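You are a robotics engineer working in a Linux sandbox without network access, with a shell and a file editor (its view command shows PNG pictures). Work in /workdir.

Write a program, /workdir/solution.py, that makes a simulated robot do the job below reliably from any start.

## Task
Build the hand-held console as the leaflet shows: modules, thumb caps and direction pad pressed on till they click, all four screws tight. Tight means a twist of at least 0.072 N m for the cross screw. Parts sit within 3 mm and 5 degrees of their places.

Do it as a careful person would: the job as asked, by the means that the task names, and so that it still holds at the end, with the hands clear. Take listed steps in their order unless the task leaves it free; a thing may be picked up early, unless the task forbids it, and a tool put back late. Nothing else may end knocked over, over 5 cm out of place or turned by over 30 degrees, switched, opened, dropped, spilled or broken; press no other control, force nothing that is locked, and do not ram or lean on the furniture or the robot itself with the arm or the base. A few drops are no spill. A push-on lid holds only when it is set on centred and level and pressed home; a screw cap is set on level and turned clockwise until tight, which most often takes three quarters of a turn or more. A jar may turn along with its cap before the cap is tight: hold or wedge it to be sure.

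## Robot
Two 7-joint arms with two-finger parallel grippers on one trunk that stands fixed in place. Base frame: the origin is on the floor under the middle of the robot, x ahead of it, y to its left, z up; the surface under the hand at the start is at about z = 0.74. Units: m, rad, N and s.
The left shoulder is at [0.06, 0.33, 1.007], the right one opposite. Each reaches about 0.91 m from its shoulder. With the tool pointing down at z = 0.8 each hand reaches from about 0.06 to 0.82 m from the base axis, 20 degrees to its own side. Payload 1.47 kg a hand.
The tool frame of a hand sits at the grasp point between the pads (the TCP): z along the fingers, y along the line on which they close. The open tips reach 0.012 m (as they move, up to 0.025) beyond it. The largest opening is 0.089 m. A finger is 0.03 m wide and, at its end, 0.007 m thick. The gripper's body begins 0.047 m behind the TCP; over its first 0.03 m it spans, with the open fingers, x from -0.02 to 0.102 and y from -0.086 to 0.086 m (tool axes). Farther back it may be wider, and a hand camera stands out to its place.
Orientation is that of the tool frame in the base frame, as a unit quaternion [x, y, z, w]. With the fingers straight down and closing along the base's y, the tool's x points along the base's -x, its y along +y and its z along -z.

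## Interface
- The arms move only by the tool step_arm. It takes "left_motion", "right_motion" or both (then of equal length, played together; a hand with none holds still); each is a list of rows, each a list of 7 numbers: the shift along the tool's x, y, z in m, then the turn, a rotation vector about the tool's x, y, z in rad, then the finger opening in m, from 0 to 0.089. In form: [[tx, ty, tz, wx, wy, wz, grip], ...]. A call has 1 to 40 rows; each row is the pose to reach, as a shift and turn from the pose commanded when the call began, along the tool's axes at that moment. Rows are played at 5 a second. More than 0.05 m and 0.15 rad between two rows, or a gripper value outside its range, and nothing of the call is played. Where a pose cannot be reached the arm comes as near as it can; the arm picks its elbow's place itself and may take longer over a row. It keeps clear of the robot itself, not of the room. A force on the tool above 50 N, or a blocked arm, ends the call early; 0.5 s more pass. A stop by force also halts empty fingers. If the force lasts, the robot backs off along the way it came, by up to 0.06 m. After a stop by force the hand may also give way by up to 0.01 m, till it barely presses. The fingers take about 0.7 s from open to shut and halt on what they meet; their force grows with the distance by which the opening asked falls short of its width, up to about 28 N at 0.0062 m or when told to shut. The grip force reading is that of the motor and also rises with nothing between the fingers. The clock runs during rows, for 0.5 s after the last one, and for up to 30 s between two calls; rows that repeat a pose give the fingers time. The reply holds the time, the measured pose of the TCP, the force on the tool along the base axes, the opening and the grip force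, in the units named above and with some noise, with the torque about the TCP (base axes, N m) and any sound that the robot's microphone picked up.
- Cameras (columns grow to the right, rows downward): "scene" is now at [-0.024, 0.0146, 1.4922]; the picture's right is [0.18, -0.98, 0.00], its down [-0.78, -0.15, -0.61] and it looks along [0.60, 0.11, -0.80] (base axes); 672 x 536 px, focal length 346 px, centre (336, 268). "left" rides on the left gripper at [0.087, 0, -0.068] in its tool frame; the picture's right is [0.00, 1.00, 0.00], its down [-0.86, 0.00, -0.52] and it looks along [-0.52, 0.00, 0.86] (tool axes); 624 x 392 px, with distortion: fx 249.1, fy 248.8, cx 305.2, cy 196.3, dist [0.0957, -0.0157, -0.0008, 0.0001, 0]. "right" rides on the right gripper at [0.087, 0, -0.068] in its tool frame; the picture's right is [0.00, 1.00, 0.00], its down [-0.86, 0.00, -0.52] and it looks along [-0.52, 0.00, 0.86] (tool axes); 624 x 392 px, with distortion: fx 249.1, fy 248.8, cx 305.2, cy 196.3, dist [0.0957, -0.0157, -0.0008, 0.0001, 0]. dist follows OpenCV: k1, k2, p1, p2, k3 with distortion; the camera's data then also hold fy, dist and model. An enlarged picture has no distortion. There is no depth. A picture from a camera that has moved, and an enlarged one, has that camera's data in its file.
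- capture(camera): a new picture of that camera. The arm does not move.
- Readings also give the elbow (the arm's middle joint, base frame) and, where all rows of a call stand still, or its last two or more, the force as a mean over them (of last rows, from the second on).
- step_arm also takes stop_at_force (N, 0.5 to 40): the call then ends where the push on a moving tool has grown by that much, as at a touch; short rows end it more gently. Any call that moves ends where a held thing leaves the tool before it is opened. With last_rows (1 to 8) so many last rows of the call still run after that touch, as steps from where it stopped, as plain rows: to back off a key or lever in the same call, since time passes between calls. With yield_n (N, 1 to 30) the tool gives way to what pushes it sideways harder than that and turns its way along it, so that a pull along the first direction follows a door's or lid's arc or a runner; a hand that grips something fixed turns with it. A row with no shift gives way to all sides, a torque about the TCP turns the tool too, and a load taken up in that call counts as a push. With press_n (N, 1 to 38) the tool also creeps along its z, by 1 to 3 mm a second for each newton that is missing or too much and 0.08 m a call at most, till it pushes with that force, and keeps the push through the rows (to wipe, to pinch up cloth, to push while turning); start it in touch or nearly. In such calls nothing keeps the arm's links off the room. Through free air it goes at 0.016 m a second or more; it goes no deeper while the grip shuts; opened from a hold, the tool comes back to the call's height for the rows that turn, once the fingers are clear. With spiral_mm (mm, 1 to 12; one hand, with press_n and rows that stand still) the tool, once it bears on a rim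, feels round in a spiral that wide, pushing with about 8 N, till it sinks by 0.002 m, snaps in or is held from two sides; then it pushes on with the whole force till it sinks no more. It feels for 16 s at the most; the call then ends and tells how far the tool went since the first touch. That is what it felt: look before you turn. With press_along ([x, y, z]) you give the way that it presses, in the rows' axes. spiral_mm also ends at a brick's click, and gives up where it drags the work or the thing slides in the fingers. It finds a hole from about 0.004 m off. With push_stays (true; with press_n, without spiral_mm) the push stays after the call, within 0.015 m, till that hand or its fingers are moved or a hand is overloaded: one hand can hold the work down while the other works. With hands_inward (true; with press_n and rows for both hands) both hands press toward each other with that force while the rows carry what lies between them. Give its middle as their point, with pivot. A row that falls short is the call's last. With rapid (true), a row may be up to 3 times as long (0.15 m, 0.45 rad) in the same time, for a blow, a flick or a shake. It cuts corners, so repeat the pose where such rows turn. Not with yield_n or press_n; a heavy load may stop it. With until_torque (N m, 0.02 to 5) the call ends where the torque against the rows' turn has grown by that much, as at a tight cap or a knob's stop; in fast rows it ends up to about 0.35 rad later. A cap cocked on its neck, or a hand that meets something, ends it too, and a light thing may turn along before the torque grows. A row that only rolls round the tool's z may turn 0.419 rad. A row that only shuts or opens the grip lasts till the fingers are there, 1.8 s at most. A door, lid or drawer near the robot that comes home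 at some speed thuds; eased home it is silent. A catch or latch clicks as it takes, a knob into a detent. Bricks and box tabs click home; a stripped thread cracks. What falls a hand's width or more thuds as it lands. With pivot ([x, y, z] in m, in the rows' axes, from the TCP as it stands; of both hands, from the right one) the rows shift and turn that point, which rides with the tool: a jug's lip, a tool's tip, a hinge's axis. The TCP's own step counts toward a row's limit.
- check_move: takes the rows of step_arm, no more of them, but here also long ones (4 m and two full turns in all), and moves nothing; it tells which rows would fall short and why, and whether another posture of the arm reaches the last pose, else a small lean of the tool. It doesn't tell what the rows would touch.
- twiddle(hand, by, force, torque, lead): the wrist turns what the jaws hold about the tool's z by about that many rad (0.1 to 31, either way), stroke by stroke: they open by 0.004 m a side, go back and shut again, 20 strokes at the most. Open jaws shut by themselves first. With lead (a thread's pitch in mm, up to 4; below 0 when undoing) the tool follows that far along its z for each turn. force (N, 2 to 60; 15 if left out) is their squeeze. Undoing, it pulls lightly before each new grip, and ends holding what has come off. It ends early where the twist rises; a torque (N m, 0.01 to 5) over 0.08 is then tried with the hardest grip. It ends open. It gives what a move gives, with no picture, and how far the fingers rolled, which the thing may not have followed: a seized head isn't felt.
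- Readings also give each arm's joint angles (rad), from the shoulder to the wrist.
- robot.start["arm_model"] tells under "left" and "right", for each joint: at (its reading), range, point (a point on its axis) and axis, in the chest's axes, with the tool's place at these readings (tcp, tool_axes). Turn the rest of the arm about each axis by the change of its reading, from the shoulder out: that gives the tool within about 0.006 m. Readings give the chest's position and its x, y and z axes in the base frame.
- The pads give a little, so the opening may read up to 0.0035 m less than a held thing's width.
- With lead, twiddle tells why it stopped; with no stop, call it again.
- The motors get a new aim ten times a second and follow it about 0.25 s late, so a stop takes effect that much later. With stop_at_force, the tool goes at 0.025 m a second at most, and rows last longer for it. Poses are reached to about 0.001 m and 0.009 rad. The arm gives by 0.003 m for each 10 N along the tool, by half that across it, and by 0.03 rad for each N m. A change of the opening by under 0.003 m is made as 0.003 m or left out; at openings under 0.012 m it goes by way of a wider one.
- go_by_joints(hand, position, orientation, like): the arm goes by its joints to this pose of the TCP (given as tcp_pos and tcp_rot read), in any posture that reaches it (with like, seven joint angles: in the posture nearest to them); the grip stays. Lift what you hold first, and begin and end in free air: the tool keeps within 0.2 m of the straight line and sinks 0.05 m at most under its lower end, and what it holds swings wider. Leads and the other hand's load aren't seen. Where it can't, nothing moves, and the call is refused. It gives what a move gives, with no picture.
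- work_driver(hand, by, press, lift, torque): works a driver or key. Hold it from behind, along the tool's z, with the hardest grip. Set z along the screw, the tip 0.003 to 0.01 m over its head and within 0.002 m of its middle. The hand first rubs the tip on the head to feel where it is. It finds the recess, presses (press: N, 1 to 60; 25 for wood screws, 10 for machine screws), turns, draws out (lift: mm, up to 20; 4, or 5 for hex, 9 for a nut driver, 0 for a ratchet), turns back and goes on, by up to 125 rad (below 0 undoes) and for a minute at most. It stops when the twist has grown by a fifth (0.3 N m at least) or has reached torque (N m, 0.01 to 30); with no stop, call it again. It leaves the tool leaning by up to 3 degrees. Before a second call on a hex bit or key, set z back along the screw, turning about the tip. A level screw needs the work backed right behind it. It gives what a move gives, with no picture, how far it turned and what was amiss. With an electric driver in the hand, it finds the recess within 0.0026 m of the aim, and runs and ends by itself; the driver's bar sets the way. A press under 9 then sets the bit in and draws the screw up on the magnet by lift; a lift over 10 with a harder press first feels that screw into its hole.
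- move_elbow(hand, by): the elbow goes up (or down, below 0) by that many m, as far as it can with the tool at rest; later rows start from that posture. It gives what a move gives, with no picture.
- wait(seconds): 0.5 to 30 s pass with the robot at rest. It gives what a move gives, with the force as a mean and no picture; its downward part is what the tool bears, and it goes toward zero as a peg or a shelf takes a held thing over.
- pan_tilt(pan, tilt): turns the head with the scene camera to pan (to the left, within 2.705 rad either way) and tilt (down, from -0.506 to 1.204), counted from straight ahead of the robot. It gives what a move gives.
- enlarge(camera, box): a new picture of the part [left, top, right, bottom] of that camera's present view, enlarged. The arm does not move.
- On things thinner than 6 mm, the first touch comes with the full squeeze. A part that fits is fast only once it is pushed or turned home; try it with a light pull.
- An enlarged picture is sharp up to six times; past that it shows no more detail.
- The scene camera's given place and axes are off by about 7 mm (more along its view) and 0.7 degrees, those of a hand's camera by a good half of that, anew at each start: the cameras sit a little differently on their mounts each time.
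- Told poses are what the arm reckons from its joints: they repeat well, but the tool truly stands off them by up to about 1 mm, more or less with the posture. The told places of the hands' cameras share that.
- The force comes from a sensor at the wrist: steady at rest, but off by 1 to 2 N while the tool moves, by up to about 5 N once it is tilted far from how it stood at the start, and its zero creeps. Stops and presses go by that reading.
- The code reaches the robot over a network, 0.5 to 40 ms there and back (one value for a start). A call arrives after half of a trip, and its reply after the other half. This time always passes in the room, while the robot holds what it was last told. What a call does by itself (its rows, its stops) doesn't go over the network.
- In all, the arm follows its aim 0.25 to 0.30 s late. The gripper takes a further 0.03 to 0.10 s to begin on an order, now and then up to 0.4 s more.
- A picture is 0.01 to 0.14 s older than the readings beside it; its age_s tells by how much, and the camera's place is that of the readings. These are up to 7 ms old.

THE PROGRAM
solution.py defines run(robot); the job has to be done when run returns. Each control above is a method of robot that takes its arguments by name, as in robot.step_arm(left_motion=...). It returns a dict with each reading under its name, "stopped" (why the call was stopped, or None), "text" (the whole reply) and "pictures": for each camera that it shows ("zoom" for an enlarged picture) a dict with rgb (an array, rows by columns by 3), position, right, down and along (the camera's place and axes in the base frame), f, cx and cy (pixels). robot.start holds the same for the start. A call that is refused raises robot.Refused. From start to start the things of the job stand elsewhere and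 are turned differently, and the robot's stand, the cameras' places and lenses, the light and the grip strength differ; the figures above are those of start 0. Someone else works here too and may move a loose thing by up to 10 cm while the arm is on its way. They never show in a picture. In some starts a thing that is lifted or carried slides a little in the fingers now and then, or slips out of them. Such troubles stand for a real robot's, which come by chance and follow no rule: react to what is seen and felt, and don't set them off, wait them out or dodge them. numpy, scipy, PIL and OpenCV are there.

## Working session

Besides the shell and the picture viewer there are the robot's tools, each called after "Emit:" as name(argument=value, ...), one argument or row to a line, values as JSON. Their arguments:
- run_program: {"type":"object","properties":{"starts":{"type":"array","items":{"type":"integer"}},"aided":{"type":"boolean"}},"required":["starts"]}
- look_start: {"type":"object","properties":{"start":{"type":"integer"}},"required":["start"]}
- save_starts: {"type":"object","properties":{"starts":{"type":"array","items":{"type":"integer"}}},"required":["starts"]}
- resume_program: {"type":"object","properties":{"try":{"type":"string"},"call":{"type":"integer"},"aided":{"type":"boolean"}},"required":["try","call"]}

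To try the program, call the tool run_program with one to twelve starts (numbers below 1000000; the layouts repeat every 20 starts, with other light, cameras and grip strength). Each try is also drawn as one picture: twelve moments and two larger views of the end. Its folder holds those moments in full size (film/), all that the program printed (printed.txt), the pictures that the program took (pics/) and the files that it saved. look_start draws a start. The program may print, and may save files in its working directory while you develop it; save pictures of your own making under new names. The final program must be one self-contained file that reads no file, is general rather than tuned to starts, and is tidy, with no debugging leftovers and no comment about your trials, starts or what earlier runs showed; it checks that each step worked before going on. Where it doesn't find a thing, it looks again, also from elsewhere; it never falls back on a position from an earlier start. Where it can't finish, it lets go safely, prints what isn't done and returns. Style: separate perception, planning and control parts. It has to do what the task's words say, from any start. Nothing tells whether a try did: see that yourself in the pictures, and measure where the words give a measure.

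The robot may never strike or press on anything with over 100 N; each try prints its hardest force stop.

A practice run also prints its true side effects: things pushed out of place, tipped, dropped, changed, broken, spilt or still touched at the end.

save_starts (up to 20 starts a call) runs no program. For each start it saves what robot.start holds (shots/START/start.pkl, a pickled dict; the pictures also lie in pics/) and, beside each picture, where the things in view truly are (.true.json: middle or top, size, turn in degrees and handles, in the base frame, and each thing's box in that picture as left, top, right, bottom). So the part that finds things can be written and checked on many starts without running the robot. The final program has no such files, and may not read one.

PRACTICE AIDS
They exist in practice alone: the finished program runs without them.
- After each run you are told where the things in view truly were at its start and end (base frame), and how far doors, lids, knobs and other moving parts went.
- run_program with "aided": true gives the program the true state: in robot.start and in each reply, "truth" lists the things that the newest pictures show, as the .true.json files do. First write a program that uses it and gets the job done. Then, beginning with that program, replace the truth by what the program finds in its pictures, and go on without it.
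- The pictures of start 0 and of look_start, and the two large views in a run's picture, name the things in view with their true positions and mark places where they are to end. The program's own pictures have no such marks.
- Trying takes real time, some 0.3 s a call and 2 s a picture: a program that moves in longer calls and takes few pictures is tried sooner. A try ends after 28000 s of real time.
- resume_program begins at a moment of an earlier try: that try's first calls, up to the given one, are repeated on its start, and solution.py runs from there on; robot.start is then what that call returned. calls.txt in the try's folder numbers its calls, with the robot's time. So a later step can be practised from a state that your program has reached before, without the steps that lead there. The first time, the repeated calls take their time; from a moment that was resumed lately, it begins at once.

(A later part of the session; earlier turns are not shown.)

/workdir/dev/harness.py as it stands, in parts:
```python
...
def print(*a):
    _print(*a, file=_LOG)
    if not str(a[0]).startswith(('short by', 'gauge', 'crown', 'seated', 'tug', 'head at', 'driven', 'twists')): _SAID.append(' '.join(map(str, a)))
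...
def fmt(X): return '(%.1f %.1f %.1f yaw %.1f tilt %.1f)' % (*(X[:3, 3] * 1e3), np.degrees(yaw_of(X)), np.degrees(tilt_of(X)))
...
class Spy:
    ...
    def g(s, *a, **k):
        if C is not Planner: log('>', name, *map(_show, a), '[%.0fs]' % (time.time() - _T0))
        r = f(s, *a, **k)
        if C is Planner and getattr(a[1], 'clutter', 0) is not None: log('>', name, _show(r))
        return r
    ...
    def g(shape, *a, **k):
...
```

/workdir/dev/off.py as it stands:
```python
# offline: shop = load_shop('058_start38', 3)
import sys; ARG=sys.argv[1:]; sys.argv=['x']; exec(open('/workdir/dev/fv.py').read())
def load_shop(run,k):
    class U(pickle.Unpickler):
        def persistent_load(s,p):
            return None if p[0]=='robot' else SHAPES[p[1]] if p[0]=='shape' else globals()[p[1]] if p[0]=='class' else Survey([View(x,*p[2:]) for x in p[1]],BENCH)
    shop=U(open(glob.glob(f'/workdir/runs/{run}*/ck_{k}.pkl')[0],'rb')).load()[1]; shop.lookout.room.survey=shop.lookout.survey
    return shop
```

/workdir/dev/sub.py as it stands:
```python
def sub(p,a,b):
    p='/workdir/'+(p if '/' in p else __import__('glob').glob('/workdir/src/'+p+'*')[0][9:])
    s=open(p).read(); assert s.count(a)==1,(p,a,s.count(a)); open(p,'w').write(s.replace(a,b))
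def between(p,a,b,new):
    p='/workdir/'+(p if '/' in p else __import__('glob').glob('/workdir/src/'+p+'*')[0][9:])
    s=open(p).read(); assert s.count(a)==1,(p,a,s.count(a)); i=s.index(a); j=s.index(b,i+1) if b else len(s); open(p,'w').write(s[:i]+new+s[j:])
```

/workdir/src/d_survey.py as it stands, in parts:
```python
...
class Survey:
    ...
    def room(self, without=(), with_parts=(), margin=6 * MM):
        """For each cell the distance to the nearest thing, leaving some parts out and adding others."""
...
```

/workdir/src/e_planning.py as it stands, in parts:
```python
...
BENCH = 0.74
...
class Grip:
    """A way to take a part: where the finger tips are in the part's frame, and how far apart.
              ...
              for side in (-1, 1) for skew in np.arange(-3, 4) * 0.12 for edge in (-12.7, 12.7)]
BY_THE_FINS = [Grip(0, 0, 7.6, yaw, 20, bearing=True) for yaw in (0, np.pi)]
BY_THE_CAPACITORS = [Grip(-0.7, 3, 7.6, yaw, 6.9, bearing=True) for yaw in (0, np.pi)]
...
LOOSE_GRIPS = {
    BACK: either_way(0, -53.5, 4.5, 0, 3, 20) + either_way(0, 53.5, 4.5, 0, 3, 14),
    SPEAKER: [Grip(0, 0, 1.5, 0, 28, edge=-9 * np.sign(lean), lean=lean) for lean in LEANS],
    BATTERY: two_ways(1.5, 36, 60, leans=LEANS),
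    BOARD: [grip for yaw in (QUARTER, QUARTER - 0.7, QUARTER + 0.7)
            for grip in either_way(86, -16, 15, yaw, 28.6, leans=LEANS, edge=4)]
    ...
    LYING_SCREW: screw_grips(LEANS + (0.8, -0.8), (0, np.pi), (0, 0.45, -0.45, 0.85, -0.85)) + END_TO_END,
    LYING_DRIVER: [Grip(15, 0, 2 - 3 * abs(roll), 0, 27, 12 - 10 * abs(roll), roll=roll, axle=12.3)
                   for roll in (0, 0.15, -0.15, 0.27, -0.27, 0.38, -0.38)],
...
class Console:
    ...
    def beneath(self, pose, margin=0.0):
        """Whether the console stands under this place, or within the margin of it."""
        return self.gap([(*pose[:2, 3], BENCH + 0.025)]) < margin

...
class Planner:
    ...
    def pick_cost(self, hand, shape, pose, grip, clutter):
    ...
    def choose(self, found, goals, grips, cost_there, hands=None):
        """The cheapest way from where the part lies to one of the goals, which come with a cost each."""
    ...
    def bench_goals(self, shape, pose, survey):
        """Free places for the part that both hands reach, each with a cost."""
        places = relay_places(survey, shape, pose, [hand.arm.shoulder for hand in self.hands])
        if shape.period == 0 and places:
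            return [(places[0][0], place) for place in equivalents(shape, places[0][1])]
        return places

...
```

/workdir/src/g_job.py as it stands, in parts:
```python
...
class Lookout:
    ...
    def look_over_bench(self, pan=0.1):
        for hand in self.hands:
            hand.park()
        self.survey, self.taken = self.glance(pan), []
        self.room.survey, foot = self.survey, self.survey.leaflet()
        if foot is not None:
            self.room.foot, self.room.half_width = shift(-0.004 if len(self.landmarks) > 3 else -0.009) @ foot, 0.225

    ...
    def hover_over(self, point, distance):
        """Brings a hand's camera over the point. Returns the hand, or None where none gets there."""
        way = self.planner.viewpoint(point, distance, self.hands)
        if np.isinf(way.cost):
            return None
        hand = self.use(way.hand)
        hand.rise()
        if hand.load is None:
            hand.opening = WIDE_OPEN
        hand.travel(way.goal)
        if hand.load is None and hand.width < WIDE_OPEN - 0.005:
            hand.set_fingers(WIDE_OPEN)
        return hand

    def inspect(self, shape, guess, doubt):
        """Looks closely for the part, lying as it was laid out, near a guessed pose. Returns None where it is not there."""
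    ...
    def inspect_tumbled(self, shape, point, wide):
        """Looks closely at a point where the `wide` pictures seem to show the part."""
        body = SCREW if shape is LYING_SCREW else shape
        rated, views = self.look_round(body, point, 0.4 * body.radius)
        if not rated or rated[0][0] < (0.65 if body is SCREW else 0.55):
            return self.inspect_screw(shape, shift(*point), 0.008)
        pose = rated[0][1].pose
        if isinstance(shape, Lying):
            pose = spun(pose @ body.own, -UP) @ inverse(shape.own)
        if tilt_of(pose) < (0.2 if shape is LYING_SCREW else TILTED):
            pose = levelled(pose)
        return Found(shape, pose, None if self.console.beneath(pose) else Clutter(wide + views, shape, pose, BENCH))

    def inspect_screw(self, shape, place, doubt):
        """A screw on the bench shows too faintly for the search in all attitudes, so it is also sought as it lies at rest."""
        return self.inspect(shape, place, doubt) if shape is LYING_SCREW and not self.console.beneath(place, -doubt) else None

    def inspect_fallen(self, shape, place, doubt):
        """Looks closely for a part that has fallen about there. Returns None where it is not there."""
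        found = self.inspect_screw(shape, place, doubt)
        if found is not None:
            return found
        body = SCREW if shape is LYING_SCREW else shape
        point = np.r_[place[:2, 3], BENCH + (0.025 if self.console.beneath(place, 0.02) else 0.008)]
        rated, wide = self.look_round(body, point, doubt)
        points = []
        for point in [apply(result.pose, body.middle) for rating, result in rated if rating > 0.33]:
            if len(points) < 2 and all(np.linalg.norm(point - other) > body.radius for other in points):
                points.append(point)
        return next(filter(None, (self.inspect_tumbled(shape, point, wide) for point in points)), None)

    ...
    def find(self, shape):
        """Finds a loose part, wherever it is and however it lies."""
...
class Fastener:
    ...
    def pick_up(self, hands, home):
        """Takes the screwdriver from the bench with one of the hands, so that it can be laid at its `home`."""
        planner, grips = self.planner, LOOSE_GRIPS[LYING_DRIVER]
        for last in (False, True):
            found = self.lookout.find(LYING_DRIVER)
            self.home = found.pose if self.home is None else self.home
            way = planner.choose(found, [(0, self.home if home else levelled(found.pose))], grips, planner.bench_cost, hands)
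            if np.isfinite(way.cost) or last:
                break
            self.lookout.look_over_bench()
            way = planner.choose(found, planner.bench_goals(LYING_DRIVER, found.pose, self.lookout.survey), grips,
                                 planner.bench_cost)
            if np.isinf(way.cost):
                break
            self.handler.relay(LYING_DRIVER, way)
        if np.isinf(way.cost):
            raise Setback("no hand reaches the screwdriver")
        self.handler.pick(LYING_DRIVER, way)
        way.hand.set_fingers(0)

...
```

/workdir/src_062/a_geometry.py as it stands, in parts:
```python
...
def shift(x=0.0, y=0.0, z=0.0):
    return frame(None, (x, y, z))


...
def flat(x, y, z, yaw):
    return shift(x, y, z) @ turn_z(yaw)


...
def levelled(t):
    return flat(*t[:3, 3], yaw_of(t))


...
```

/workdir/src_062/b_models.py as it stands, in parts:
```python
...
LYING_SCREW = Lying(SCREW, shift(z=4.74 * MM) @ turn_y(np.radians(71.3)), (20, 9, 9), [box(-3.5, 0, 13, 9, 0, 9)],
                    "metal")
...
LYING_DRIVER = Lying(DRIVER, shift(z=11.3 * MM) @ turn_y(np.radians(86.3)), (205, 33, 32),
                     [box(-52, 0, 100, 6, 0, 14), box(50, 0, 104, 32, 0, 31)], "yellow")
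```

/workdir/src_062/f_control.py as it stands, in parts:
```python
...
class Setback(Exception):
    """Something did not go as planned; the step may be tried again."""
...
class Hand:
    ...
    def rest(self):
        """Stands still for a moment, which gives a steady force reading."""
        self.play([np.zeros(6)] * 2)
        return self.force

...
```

View /workdir/pics/m.png

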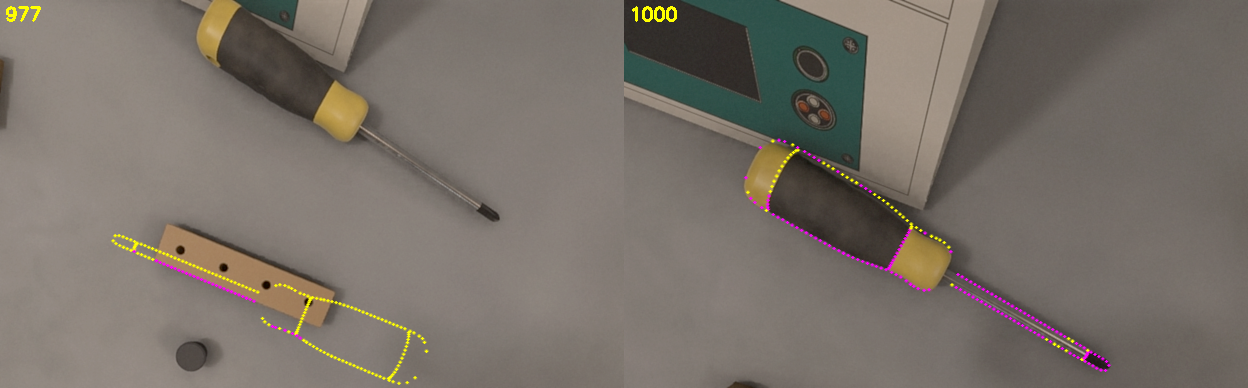

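```bash
cd /workdir && cat > /tmp/e1.py <<'EOF'
exec(open('/workdir/dev/sub.py').read())
between('e_','    LYING_DRIVER: [Grip(15','PLATE = ','''    LYING_DRIVER: BY_THE_NECK + BY_THE_SHAFT,
}
''')
sub('e_','''BY_THE_FINS =''','''ROLLS = (0, 0.15, -0.15, 0.27, -0.27, 0.38, -0.38)
BY_THE_NECK = [Grip(15, 0, 2 - 3 * abs(roll), 0, 27, 12 - 10 * abs(roll), roll=roll, axle=12.3) for roll in ROLLS]
BY_THE_SHAFT = [Grip(x, 0, 1.7 - 3 * abs(roll), yaw, 6, 8, lean=lean, roll=roll, axle=11.3 + x / 15.5, risk=1 - x / 30)
                for x in (-22, -45) for yaw in (0, np.pi) for roll in ROLLS for lean in (0, 0.3, -0.3) if not (lean and roll)]
BY_THE_FINS =''')
between('g_','        planner, grips = self.planner, LOOSE_GRIPS[LYING_DRIVER]','        if np.isinf(way.cost):\n            raise Setback("no hand reaches','''        planner, grips = self.planner, LOOSE_GRIPS[LYING_DRIVER]
        for last in (False, False, True):
            found = self.lookout.find(LYING_DRIVER)
            self.home = found.pose if self.home is None else self.home
            way = planner.choose(found, [(0, self.home if home else levelled(found.pose))], BY_THE_NECK, planner.bench_cost, hands)
            if way.cost < 9 or last:
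                break
            self.lookout.look_over_bench()
            relay = planner.choose(found, planner.bench_goals(LYING_DRIVER, found.pose, self.lookout.survey), grips,
                                   planner.bench_cost)
            if not relay.cost + 3 < way.cost:
                break
            self.handler.relay(LYING_DRIVER, relay)
''')
sub('g_','''    def inspect_screw(self, shape, place, doubt):
        """A screw on the bench shows too faintly for the search in all attitudes, so it is also sought as it lies at rest."""
        return self.inspect(shape, place, doubt) if shape is LYING_SCREW and not self.console.beneath(place, -doubt) else None
''','''    def inspect_rolled(self, shape, place, doubt):
        """A screw or screwdriver that falls on the bench mostly comes to lie as before, and is best recognised so."""
        return self.inspect(shape, place, doubt) if isinstance(shape, Lying) and not self.console.beneath(place, -doubt) else None
''')
sub('g_','return self.inspect_screw(shape, shift(*point), 0.008)','return self.inspect_rolled(shape, shift(*point), 0.008)')
sub('g_','found = self.inspect_screw(shape, place, doubt)','found = self.inspect_rolled(shape, place, doubt)')
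EOF
python3 /tmp/e1.py; cat > dev/drv.py <<'EOF'
exec(open('/workdir/dev/off.py').read())
shop=load_shop('059_start53',12); P=shop.planner; sv=shop.lookout.survey; print(fmt(shop.lookout.room.foot))
def best(pose,grips):
    return min((P.pick_cost(h,LYING_DRIVER,pose,g,None),h.side,round(g.width*1e3),round(g.cost,2)) for h in shop.hands for g in grips)
foot=shop.lookout.room.foot
for pose in [flat(.8117,-.0626,.7385,np.radians(80.6))]+[foot@flat(-.012,y,0,np.radians(a)) for y in (-.15,0,.15) for a in (84,-84)]+[foot@flat(-.1,y,0,np.radians(a)) for y in (-.15,.15) for a in (0,180,45,135)]+[flat(x,y,BENCH,np.radians(a)) for x,y in ((.461,.553),(.3,.45),(.3,-.3),(.85,-.2),(.9,-.25)) for a in (0,90,180,270)]:
    print(fmt(pose),'%.1f'%best(pose,BY_THE_NECK)[0],'%.1f %s %s %s'%best(pose,LOOSE_GRIPS[LYING_DRIVER]))
EOF
python3 dev/drv.py; grep -h "pick screwdriver way" runs/059*/log.txt | cut -c1-60
```

```text
(834.0 168.0 740.0 yaw 0.0 tilt 0.0)
(811.7 -62.6 738.5 yaw 80.6 tilt 0.0) inf 3.0 right 6 2.49
(822.0 18.0 740.0 yaw 84.0 tilt 0.0) inf inf left 6 1.73
(822.0 18.0 740.0 yaw -84.0 tilt 0.0) inf 4.5 left 6 3.26
(822.0 168.0 740.0 yaw 84.0 tilt 0.0) 5.0 2.6 left 6 2.49
(822.0 168.0 740.0 yaw -84.0 tilt 0.0) 5.0 2.7 left 6 2.49
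(822.0 318.0 740.0 yaw 84.0 tilt 0.0) 5.0 2.7 left 6 2.49
(822.0 318.0 740.0 yaw -84.0 tilt 0.0) 5.0 2.7 left 6 2.49
(734.0 18.0 740.0 yaw 0.0 tilt 0.0) inf 2.4 left 6 2.33
(734.0 18.0 740.0 yaw 180.0 tilt 0.0) 2.2 2.2 left 27 0.3
(734.0 18.0 740.0 yaw 45.0 tilt 0.0) 0.7 0.7 left 27 0.54
(734.0 18.0 740.0 yaw 135.0 tilt 0.0) 0.7 0.7 right 27 0.54
(734.0 318.0 740.0 yaw 0.0 tilt 0.0) 1.5 1.5 left 27 0.0
(734.0 318.0 740.0 yaw 180.0 tilt 0.0) 1.9 1.9 left 27 0.76
(734.0 318.0 740.0 yaw 45.0 tilt 0.0) 0.5 0.5 left 27 0.3
(734.0 318.0 740.0 yaw 135.0 tilt 0.0) 0.2 0.2 left 27 0.0
(461.0 553.0 740.0 yaw 0.0 tilt 0.0) 0.0 0.0 left 27 0.0
(461.0 553.0 740.0 yaw 90.0 tilt 0.0) 0.1 0.1 left 27 0.0
(461.0 553.0 740.0 yaw 180.0 tilt 0.0) 0.5 0.5 left 27 0.0
(461.0 553.0 740.0 yaw -90.0 tilt 0.0) 0.2 0.2 left 27 0.0
(300.0 450.0 740.0 yaw 0.0 tilt 0.0) 1.0 1.0 left 27 0.54
(300.0 450.0 740.0 yaw 90.0 tilt 0.0) 0.8 0.8 left 27 0.54
(300.0 450.0 740.0 yaw 180.0 tilt 0.0) 1.4 1.4 left 27 0.76
(300.0 450.0 740.0 yaw -90.0 tilt 0.0) 1.0 1.0 left 27 0.76
(300.0 -300.0 740.0 yaw 0.0 tilt 0.0) 0.9 0.9 left 27 0.3
(300.0 -300.0 740.0 yaw 90.0 tilt 0.0) 1.0 1.0 right 27 0.76
(300.0 -300.0 740.0 yaw 180.0 tilt 0.0) 1.9 1.9 left 27 0.3
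(300.0 -300.0 740.0 yaw -90.0 tilt 0.0) 1.0 1.0 right 27 0.76
(850.0 -200.0 740.0 yaw 0.0 tilt 0.0) inf 2.7 right 6 2.33
(850.0 -200.0 740.0 yaw 90.0 tilt 0.0) 1.5 1.5 right 27 0.76
(850.0 -200.0 740.0 yaw 180.0 tilt 0.0) inf inf left 6 1.73
(850.0 -200.0 740.0 yaw -90.0 tilt 0.0) 1.3 1.3 right 27 0.76
(900.0 -250.0 740.0 yaw 0.0 tilt 0.0) inf inf left 6 1.73
(900.0 -250.0 740.0 yaw 90.0 tilt 0.0) inf inf left 6 1.73
(900.0 -250.0 740.0 yaw 180.0 tilt 0.0) inf inf left 6 1.73
(900.0 -250.0 740.0 yaw -90.0 tilt 0.0) inf inf left 6 1.73
> pick screwdriver way 0.40 right w27 slant 0.00 to (705.0 -
> pick screwdriver way 3.30 left w27 slant 0.38 to (709.7 -1
> pick screwdriver way 0.50 right w27 slant 0.00 to (737.5 -
> pick screwdriver way 0.63 right w27 slant 0.15 to (739.7 -
> pick screwdriver way 1.03 right w27 slant 0.38 to (789.9 -
> pick screwdriver way 0.62 right w27 slant 0.15 to (785.2 -
> pick screwdriver way 0.60 right w27 slant 0.15 to (762.6 -
> pick screwdriver way 1.03 right w27 slant 0.38 to (811.6 -
> pick screwdriver way 1.19 right w27 slant 0.38 to (815.6 -
```

```bash
cd /workdir; cat mk; cat dev/ck.txt; ls; wc -l src/*.py; cat dev/m15.py; cat dev/m1.py; cat dev/harness.py
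```

```text
#!/bin/bash
cd /workdir
if [ -n "$1" ]; then cat src/*.py dev/harness.py dev/$1.py > solution.py; else cat src/*.py > solution.py; fi
python3 -m py_compile solution.py && (python3 -m pyflakes solution.py 2>/dev/null | grep -v redefinition | head)
059_start53 12 20 3 {'screwdriver':2,'direction pad':2,'thumb cap':2}
__pycache__
dev
ev
lg
ln
mk
pics
runs
shots
sm
solution.py
src
src_058
src_059
src_060
src_062
start0
   100 src/a_geometry.py
   313 src/b_models.py
   325 src/c_vision.py
   400 src/d_survey.py
   610 src/e_planning.py
   350 src/f_control.py
   826 src/g_job.py
  2924 total
def main(robot):
    name, k, last, seed, plan = open('/workdir/dev/ck.txt').read().split(None, 4)
    shop = resume(robot, '%s*/ck_%s.pkl' % (name, k))
    dropping(shop, eval(plan), int(seed))
    go(shop, int(k) + 1, int(last))
def main(robot):
    go(Workshop(Spy(robot)))


# ---------------- dev harness
import sys, glob, pickle, time, traceback, os, re
np.set_printoptions(precision=2, suppress=True, linewidth=220)
_LOG = open('log.txt', 'w', buffering=1)
_print = print
def print(*a):
    _print(*a, file=_LOG)
    if not str(a[0]).startswith(('short by', 'gauge', 'crown', 'seated', 'tug', 'head at', 'driven', 'twists')): _SAID.append(' '.join(map(str, a)))
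_SAID = []
def log(*a): _print(*a, file=_LOG)
def fmt(X): return '(%.1f %.1f %.1f yaw %.1f tilt %.1f)' % (*(X[:3, 3] * 1e3), np.degrees(yaw_of(X)), np.degrees(tilt_of(X)))
SHAPES = {s.name + ('*' if s in (SCREW, DRIVER, BLADE) else ''): s for s in globals().values() if isinstance(s, Shape)}
class Spy:
    def __init__(s, r, n=0): s.r = r; s.n = n; s.start = r.start; s.Refused = r.Refused; s.t = time.time(); s.truth = {}; s.pics = 0
    def __getattr__(s, name):
        f = getattr(s.r, name)
        def call(**k):
            t = time.time()
            try: o = f(**k)
            except s.Refused as e: log('  REFUSED', name, e); s.n += COUNT_REFUSED; raise
            s.n += 1
            for x in o.get('truth', []) or []: s.truth.setdefault(x['name'], []).append(x)
            if name in ('enlarge', 'capture'):
                for p in o['pictures'].values(): p['n'] = s.n
                return o
            side = k.get('hand') or ('left' if 'left_motion' in k else 'right')
            rows = k.get(side + '_motion'); rest = {a: b for a, b in k.items() if not a.endswith('motion') and a not in ('hand', 'position', 'orientation', 'like')}
            extra = ' | '.join(l for l in o['text'].split('\n') if l.strip() and not re.match(r'(time|left_|right_|chest|head pan|truth|left joints allow|right joints allow)', l))
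            R = Rotation.from_quat(o[side + '_tcp_rot']).as_matrix()
            log('  #%d t%.0f r%.1f %s %s' % (s.n, o['time'], time.time() - t, name[:4], side[0]), '%dx%s' % (len(rows), np.array(rows[-1]) * 1e3) if rows else np.array(o[side + '_joint angles']), rest or '',
                'p', np.array(o[side + '_tcp_pos']) * 1e3, 'F', np.array(o[side + '_force']), 'M', np.array(o[side + '_moment']) * 1e3, 'w%.1f g%.0f' % (o[side + '_grip_width'] * 1e3, o[side + '_grasp_force']), extra[:400], 'STOP:' + o['stopped'] if o.get('stopped') else '')
            return o
        return call
COUNT_REFUSED = 1
_view = View.__init__
def _vinit(s, picture, *a, **k): _view(s, picture, *a, **k); s.n = picture.get('n', 0); s.picture = picture
View.__init__ = _vinit
_FITS = []
_T0 = time.time()
def _show(x): return x.name if isinstance(x, Shape) else x.side if isinstance(x, Hand) else x.shape.name if isinstance(x, (Step, Found)) else fmt(x) if getattr(x, 'shape', 0) == (4, 4) else ('way %.2f %s' % (x.cost, x.hand.side if x.hand else '') + (' w%.0f gcost %.2f %s' % (x.grip.width * 1e3, x.grip.cost, 'odd tilt %.0f rest %.0f' % (np.degrees(np.pi - tilt_of(x.start @ x.grip.tool)), np.degrees(tilt_of(x.grip.rest))) if isinstance(x.grip, OddGrip) else '') if x.grip else '') + (' to ' + fmt(x.goal) if x.goal is not None else '')) if isinstance(x, Way) else ''
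def _wrap(C, name):
    f = getattr(C, name)
    def g(s, *a, **k):
        if C is not Planner: log('>', name, *map(_show, a), '[%.0fs]' % (time.time() - _T0))
        r = f(s, *a, **k)
        if C is Planner and getattr(a[1], 'clutter', 0) is not None: log('>', name, _show(r))
        return r
    setattr(C, name, g)
for _C in (Workshop, Lookout, Handler, Fitter, Fastener):
    for _n in [n for n in vars(_C) if n[0] != '_' and n not in ('use', 'snaps', 'clicked', 'photograph_seat', 'holder', 'tip_height', 'persist', 'tasks', 'fitting', 'driver_back', 'work_through', 'hover_over') and not n.startswith('sight') and callable(getattr(_C, n))]: _wrap(_C, _n)
_wrap(Planner, 'to_seat'); _wrap(Planner, 'to_relay')
_depth = [0]
def _spyfit(name):
    f = globals()[name]
    def g(shape, *a, **k):
        _depth[0] += 1
        try: r = f(shape, *a, **k)
        finally: _depth[0] -= 1
        if _depth[0] == 0:
            views = sum(a[0], []) if name == 'recognise_tumbled' else next(x for x in a if isinstance(x, list) and x and isinstance(x[0], View))
            rating, res = (r[0] if r else (0, None)) if isinstance(r, list) else r if isinstance(r, tuple) else (-1, r)
            if res is not None and len(views[0].covers):
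                log('   ', name, shape.name, [v.n for v in views], fmt(res.pose), 'q%.2f s%.0f' % (res.quality, res.support), 'rating %.2f' % rating if rating >= 0 else '',
                    'moved', untwist(inverse(a[1]) @ res.pose @ inverse(a[0])) * 1e3 if name == 'held_fit' else untwist(inverse(a[0]) @ res.pose) * 1e3 if getattr(a[0], 'shape', 0) == (4, 4) else '')
                if len(views[0].covers): _FITS.append((name, [n for n, x in SHAPES.items() if x is shape][0], res.pose, a[0] if getattr(a[0], 'shape', 0) == (4, 4) else None, [(v.n, {k: x for k, x in v.picture.items() if k != 'rgb'}, v.mount, v.covers) for v in views]))
        return r
    globals()[name] = g
for _n in ('fit', 'settle_fit', 'track', 'best_turn', 'recognise', 'held_fit', 'seated_fit', 'recognise_tumbled'): _spyfit(_n)
_bf = blade_fit
def blade_fit(pose, views, doubt, swinging):
    _depth[0] += 1
    try: r = _bf(pose, views, doubt, swinging)
    finally: _depth[0] -= 1
    log('    blade_fit', [v.n for v in views], 'q%.2f c%.2f' % (r.quality, tip_contrast(r.pose, views)), 'tip moved', apply(inverse(pose) @ r.pose, (0, 0, DRIVER_TIP)) * 1e3 + [0, 0, 103.3])
    _FITS.append(('blade', 'blade*', r.pose, pose, [(v.n, {k: x for k, x in v.picture.items() if k != 'rgb'}, v.mount, v.covers) for v in views]))
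    return r
_cm = camera_mount
def camera_mount(s):
    r = _cm(s); log('    mount', untwist(r[0]) * 1e3, fmt(r[1]), np.array(r[2]) * 1e3); return r
_hm = head_mount
def head_mount(l):
    r = _hm(l); log('    head', untwist(r) * 1e3, len(l)); return r
class _P(pickle.Pickler):
    def persistent_id(s, o):
        if isinstance(o, Spy): return ('robot',)
        if isinstance(o, Shape): return ('shape', [n for n, x in SHAPES.items() if x is o][0])
        if isinstance(o, Survey): return ('survey', [v.picture for v in o.views], o.views[0].mount)
        if isinstance(o, type) and o.__name__ in globals() and globals()[o.__name__] is o and o.__module__ == Workshop.__module__: return ('class', o.__name__)
def checkpoint(shop, tag):
    with open('ck_%s.pkl' % tag, 'wb') as f: _P(f).dump((shop.robot.n, shop))
    log('CHECKPOINT', tag, 'call', shop.robot.n)
def restore(robot, path):
    spy = Spy(robot)
    class U(pickle.Unpickler):
        def persistent_load(s, p):
            return spy if p[0] == 'robot' else SHAPES[p[1]] if p[0] == 'shape' else globals()[p[1]] if p[0] == 'class' else Survey([View(x, *p[2:]) for x in p[1]], BENCH)
    spy.n, shop = U(open(path, 'rb')).load()
    return shop
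def resume(robot, path, n=None):
    shop = restore(robot, glob.glob('/workdir/runs/' + path)[0])
    if n: shop.robot.n = n
    if not hasattr(shop, 'handler'):
        shop.handler = Handler(shop.planner, shop.lookout)
        shop.fitter = Fitter(shop.console, shop.planner, shop.lookout, shop.handler)
        shop.fastener = Fastener(shop.hands, shop.console, shop.planner, shop.lookout, shop.handler)
    if not hasattr(shop.lookout, 'landmarks'): shop.lookout.landmarks = []; shop.lookout.room.half_width = 0.225
    for h in shop.hands:
        if not hasattr(h.arm, 'barred'): a = h.arm; a.barred = []; a.posts = np.array([a.shoulder, a.shoulder * [1, -1, 1], a.shoulder * [-1, 0, 1]])[:, :2]
    if not hasattr(shop.lookout, 'once_free'): shop.lookout.once_free = 0.0; shop.lookout.room.survey = shop.lookout.survey
    if not hasattr(shop.fitter, 'snaps_before'): shop.fitter.snaps_before = {}; shop.fastener.begun = set()
    if 'left_tcp_pos' in robot.start:
        for h in shop.hands: h.note(robot.start); h.centre, h.moves = h.reading, 1
    return shop
def go(shop, first=0, last=99):
    tasks = shop.tasks(); persist = Workshop.persist
    def logged(s, action, arguments):
        k = next((k for k, t in enumerate(tasks) if t[1] == action and t[2] == arguments), None)
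        if k is not None: log('TASK', k, tasks[k][0])
        ok = persist(s, action, arguments)
        if k is not None and ok: checkpoint(s, k)
        return ok
    Workshop.persist = logged
    rest = shop.work_through(tasks[first:last + 1])
    print('FAILED ' + rest[0][0] if rest else 'DONE')
    Workshop.persist = persist
    if last == 99: shop.stand_down()
def run(robot):
    try: main(robot)
    except Exception: log(traceback.format_exc()); _SAID.append(" < ".join(f.name for f in traceback.extract_tb(sys.exc_info()[2])[::-1] if f.name != "g") + " " + repr(sys.exc_info()[1]))
    pickle.dump(_FITS, open('fits.pkl', 'wb'))
    _print('\n'.join(_SAID)[-1500:])
def dropping(shop, plan, seed, lean=(-0.3, 0.9), over=0.6):
    """dev: lets parts fall on purpose. plan: {part name: number of drops for each step}"""
    rng = np.random.default_rng(seed); count = {}
    offer = Fitter.offer
    def dropper(s, hand, step, seat):
        if count.get(step, 0) >= plan.get(step.shape.name, 0): return offer(s, hand, step, seat)
        count[step] = count.get(step, 0) + 1
        load = hand.load; big = step.shape.radius > 0.04
        for _ in range(200):
            if rng.random() < over: p = apply(s.console.pose, (rng.uniform(-.13, .13), rng.uniform(-.07, .07), 0))
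            else:
                p = load.source[:3, 3] + rng.uniform(.1, .9) * (s.console.pose[:3, 3] - load.source[:3, 3])
            tool = hand.pose @ turn_z(rng.uniform(-.5, .5)) @ turn_y(rng.uniform(*lean) * (.15 if big else 1)) @ turn_x(rng.uniform(-.3, .3) * (.3 if big else 1))
            mid = apply(tool @ load.hold, load.shape.middle)
            tool = shift(p[0] - mid[0], p[1] - mid[1], -0.2) @ tool
            tool = hand.raised(tool)
            if hand.arm.strain(tool) < 2 and hand.room.admits(tool, .089) and p[0] > s.lookout.survey.front_edge() + .085: break
        hand.travel(tool)
        pose = hand.pose @ load.hold; hand.load = None
        log('DROP', step.shape.name, fmt(pose), 'in console', fmt(inverse(s.console.pose) @ pose))
        hand.set_fingers(min(WIDE_OPEN, hand.width + 0.03))
        raise Slip(load.shape, pose)
    Fitter.offer = dropper
    travel = Hand.travel; left = [plan.get('screwdriver', 0)]; seen = set()
    def carrying(hand, target):
        load = hand.load; f = shop.fastener
        phase = (len(f.begun) > 0, )
        if load is not None and load.shape is LYING_DRIVER and load.width < .0295 and count.get(phase, 0) < left[0] and np.linalg.norm(target[:3, 3] - hand.pose[:3, 3]) > .1:
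            count[phase] = count.get(phase, 0) + 1
            way = untwist(inverse(hand.pose) @ target)
            for _ in range(50):
                tool = hand.raised(hand.pose @ twist(way * rng.uniform(.1, 1)))
                if hand.arm.strain(tool) < 4 and hand.room.admits(tool, .089): break
            travel(hand, tool)
            pose = hand.pose @ load.hold; hand.load = None
            log('DROP driver', fmt(pose), 'in console', fmt(inverse(shop.console.pose) @ pose))
            hand.set_fingers(min(WIDE_OPEN, hand.width + 0.03))
            raise Slip(load.shape, pose)
        return travel(hand, target)
    Hand.travel = carrying
    Workshop.TRIES = 4 + max(plan.values())
    find = Lookout.find
    def strict(s, shape):
        try: return find(s, shape)
        except Setback as e:
            if 'to be seen' in str(e): raise RuntimeError(str(e))
            raise
    Lookout.find = strict
```

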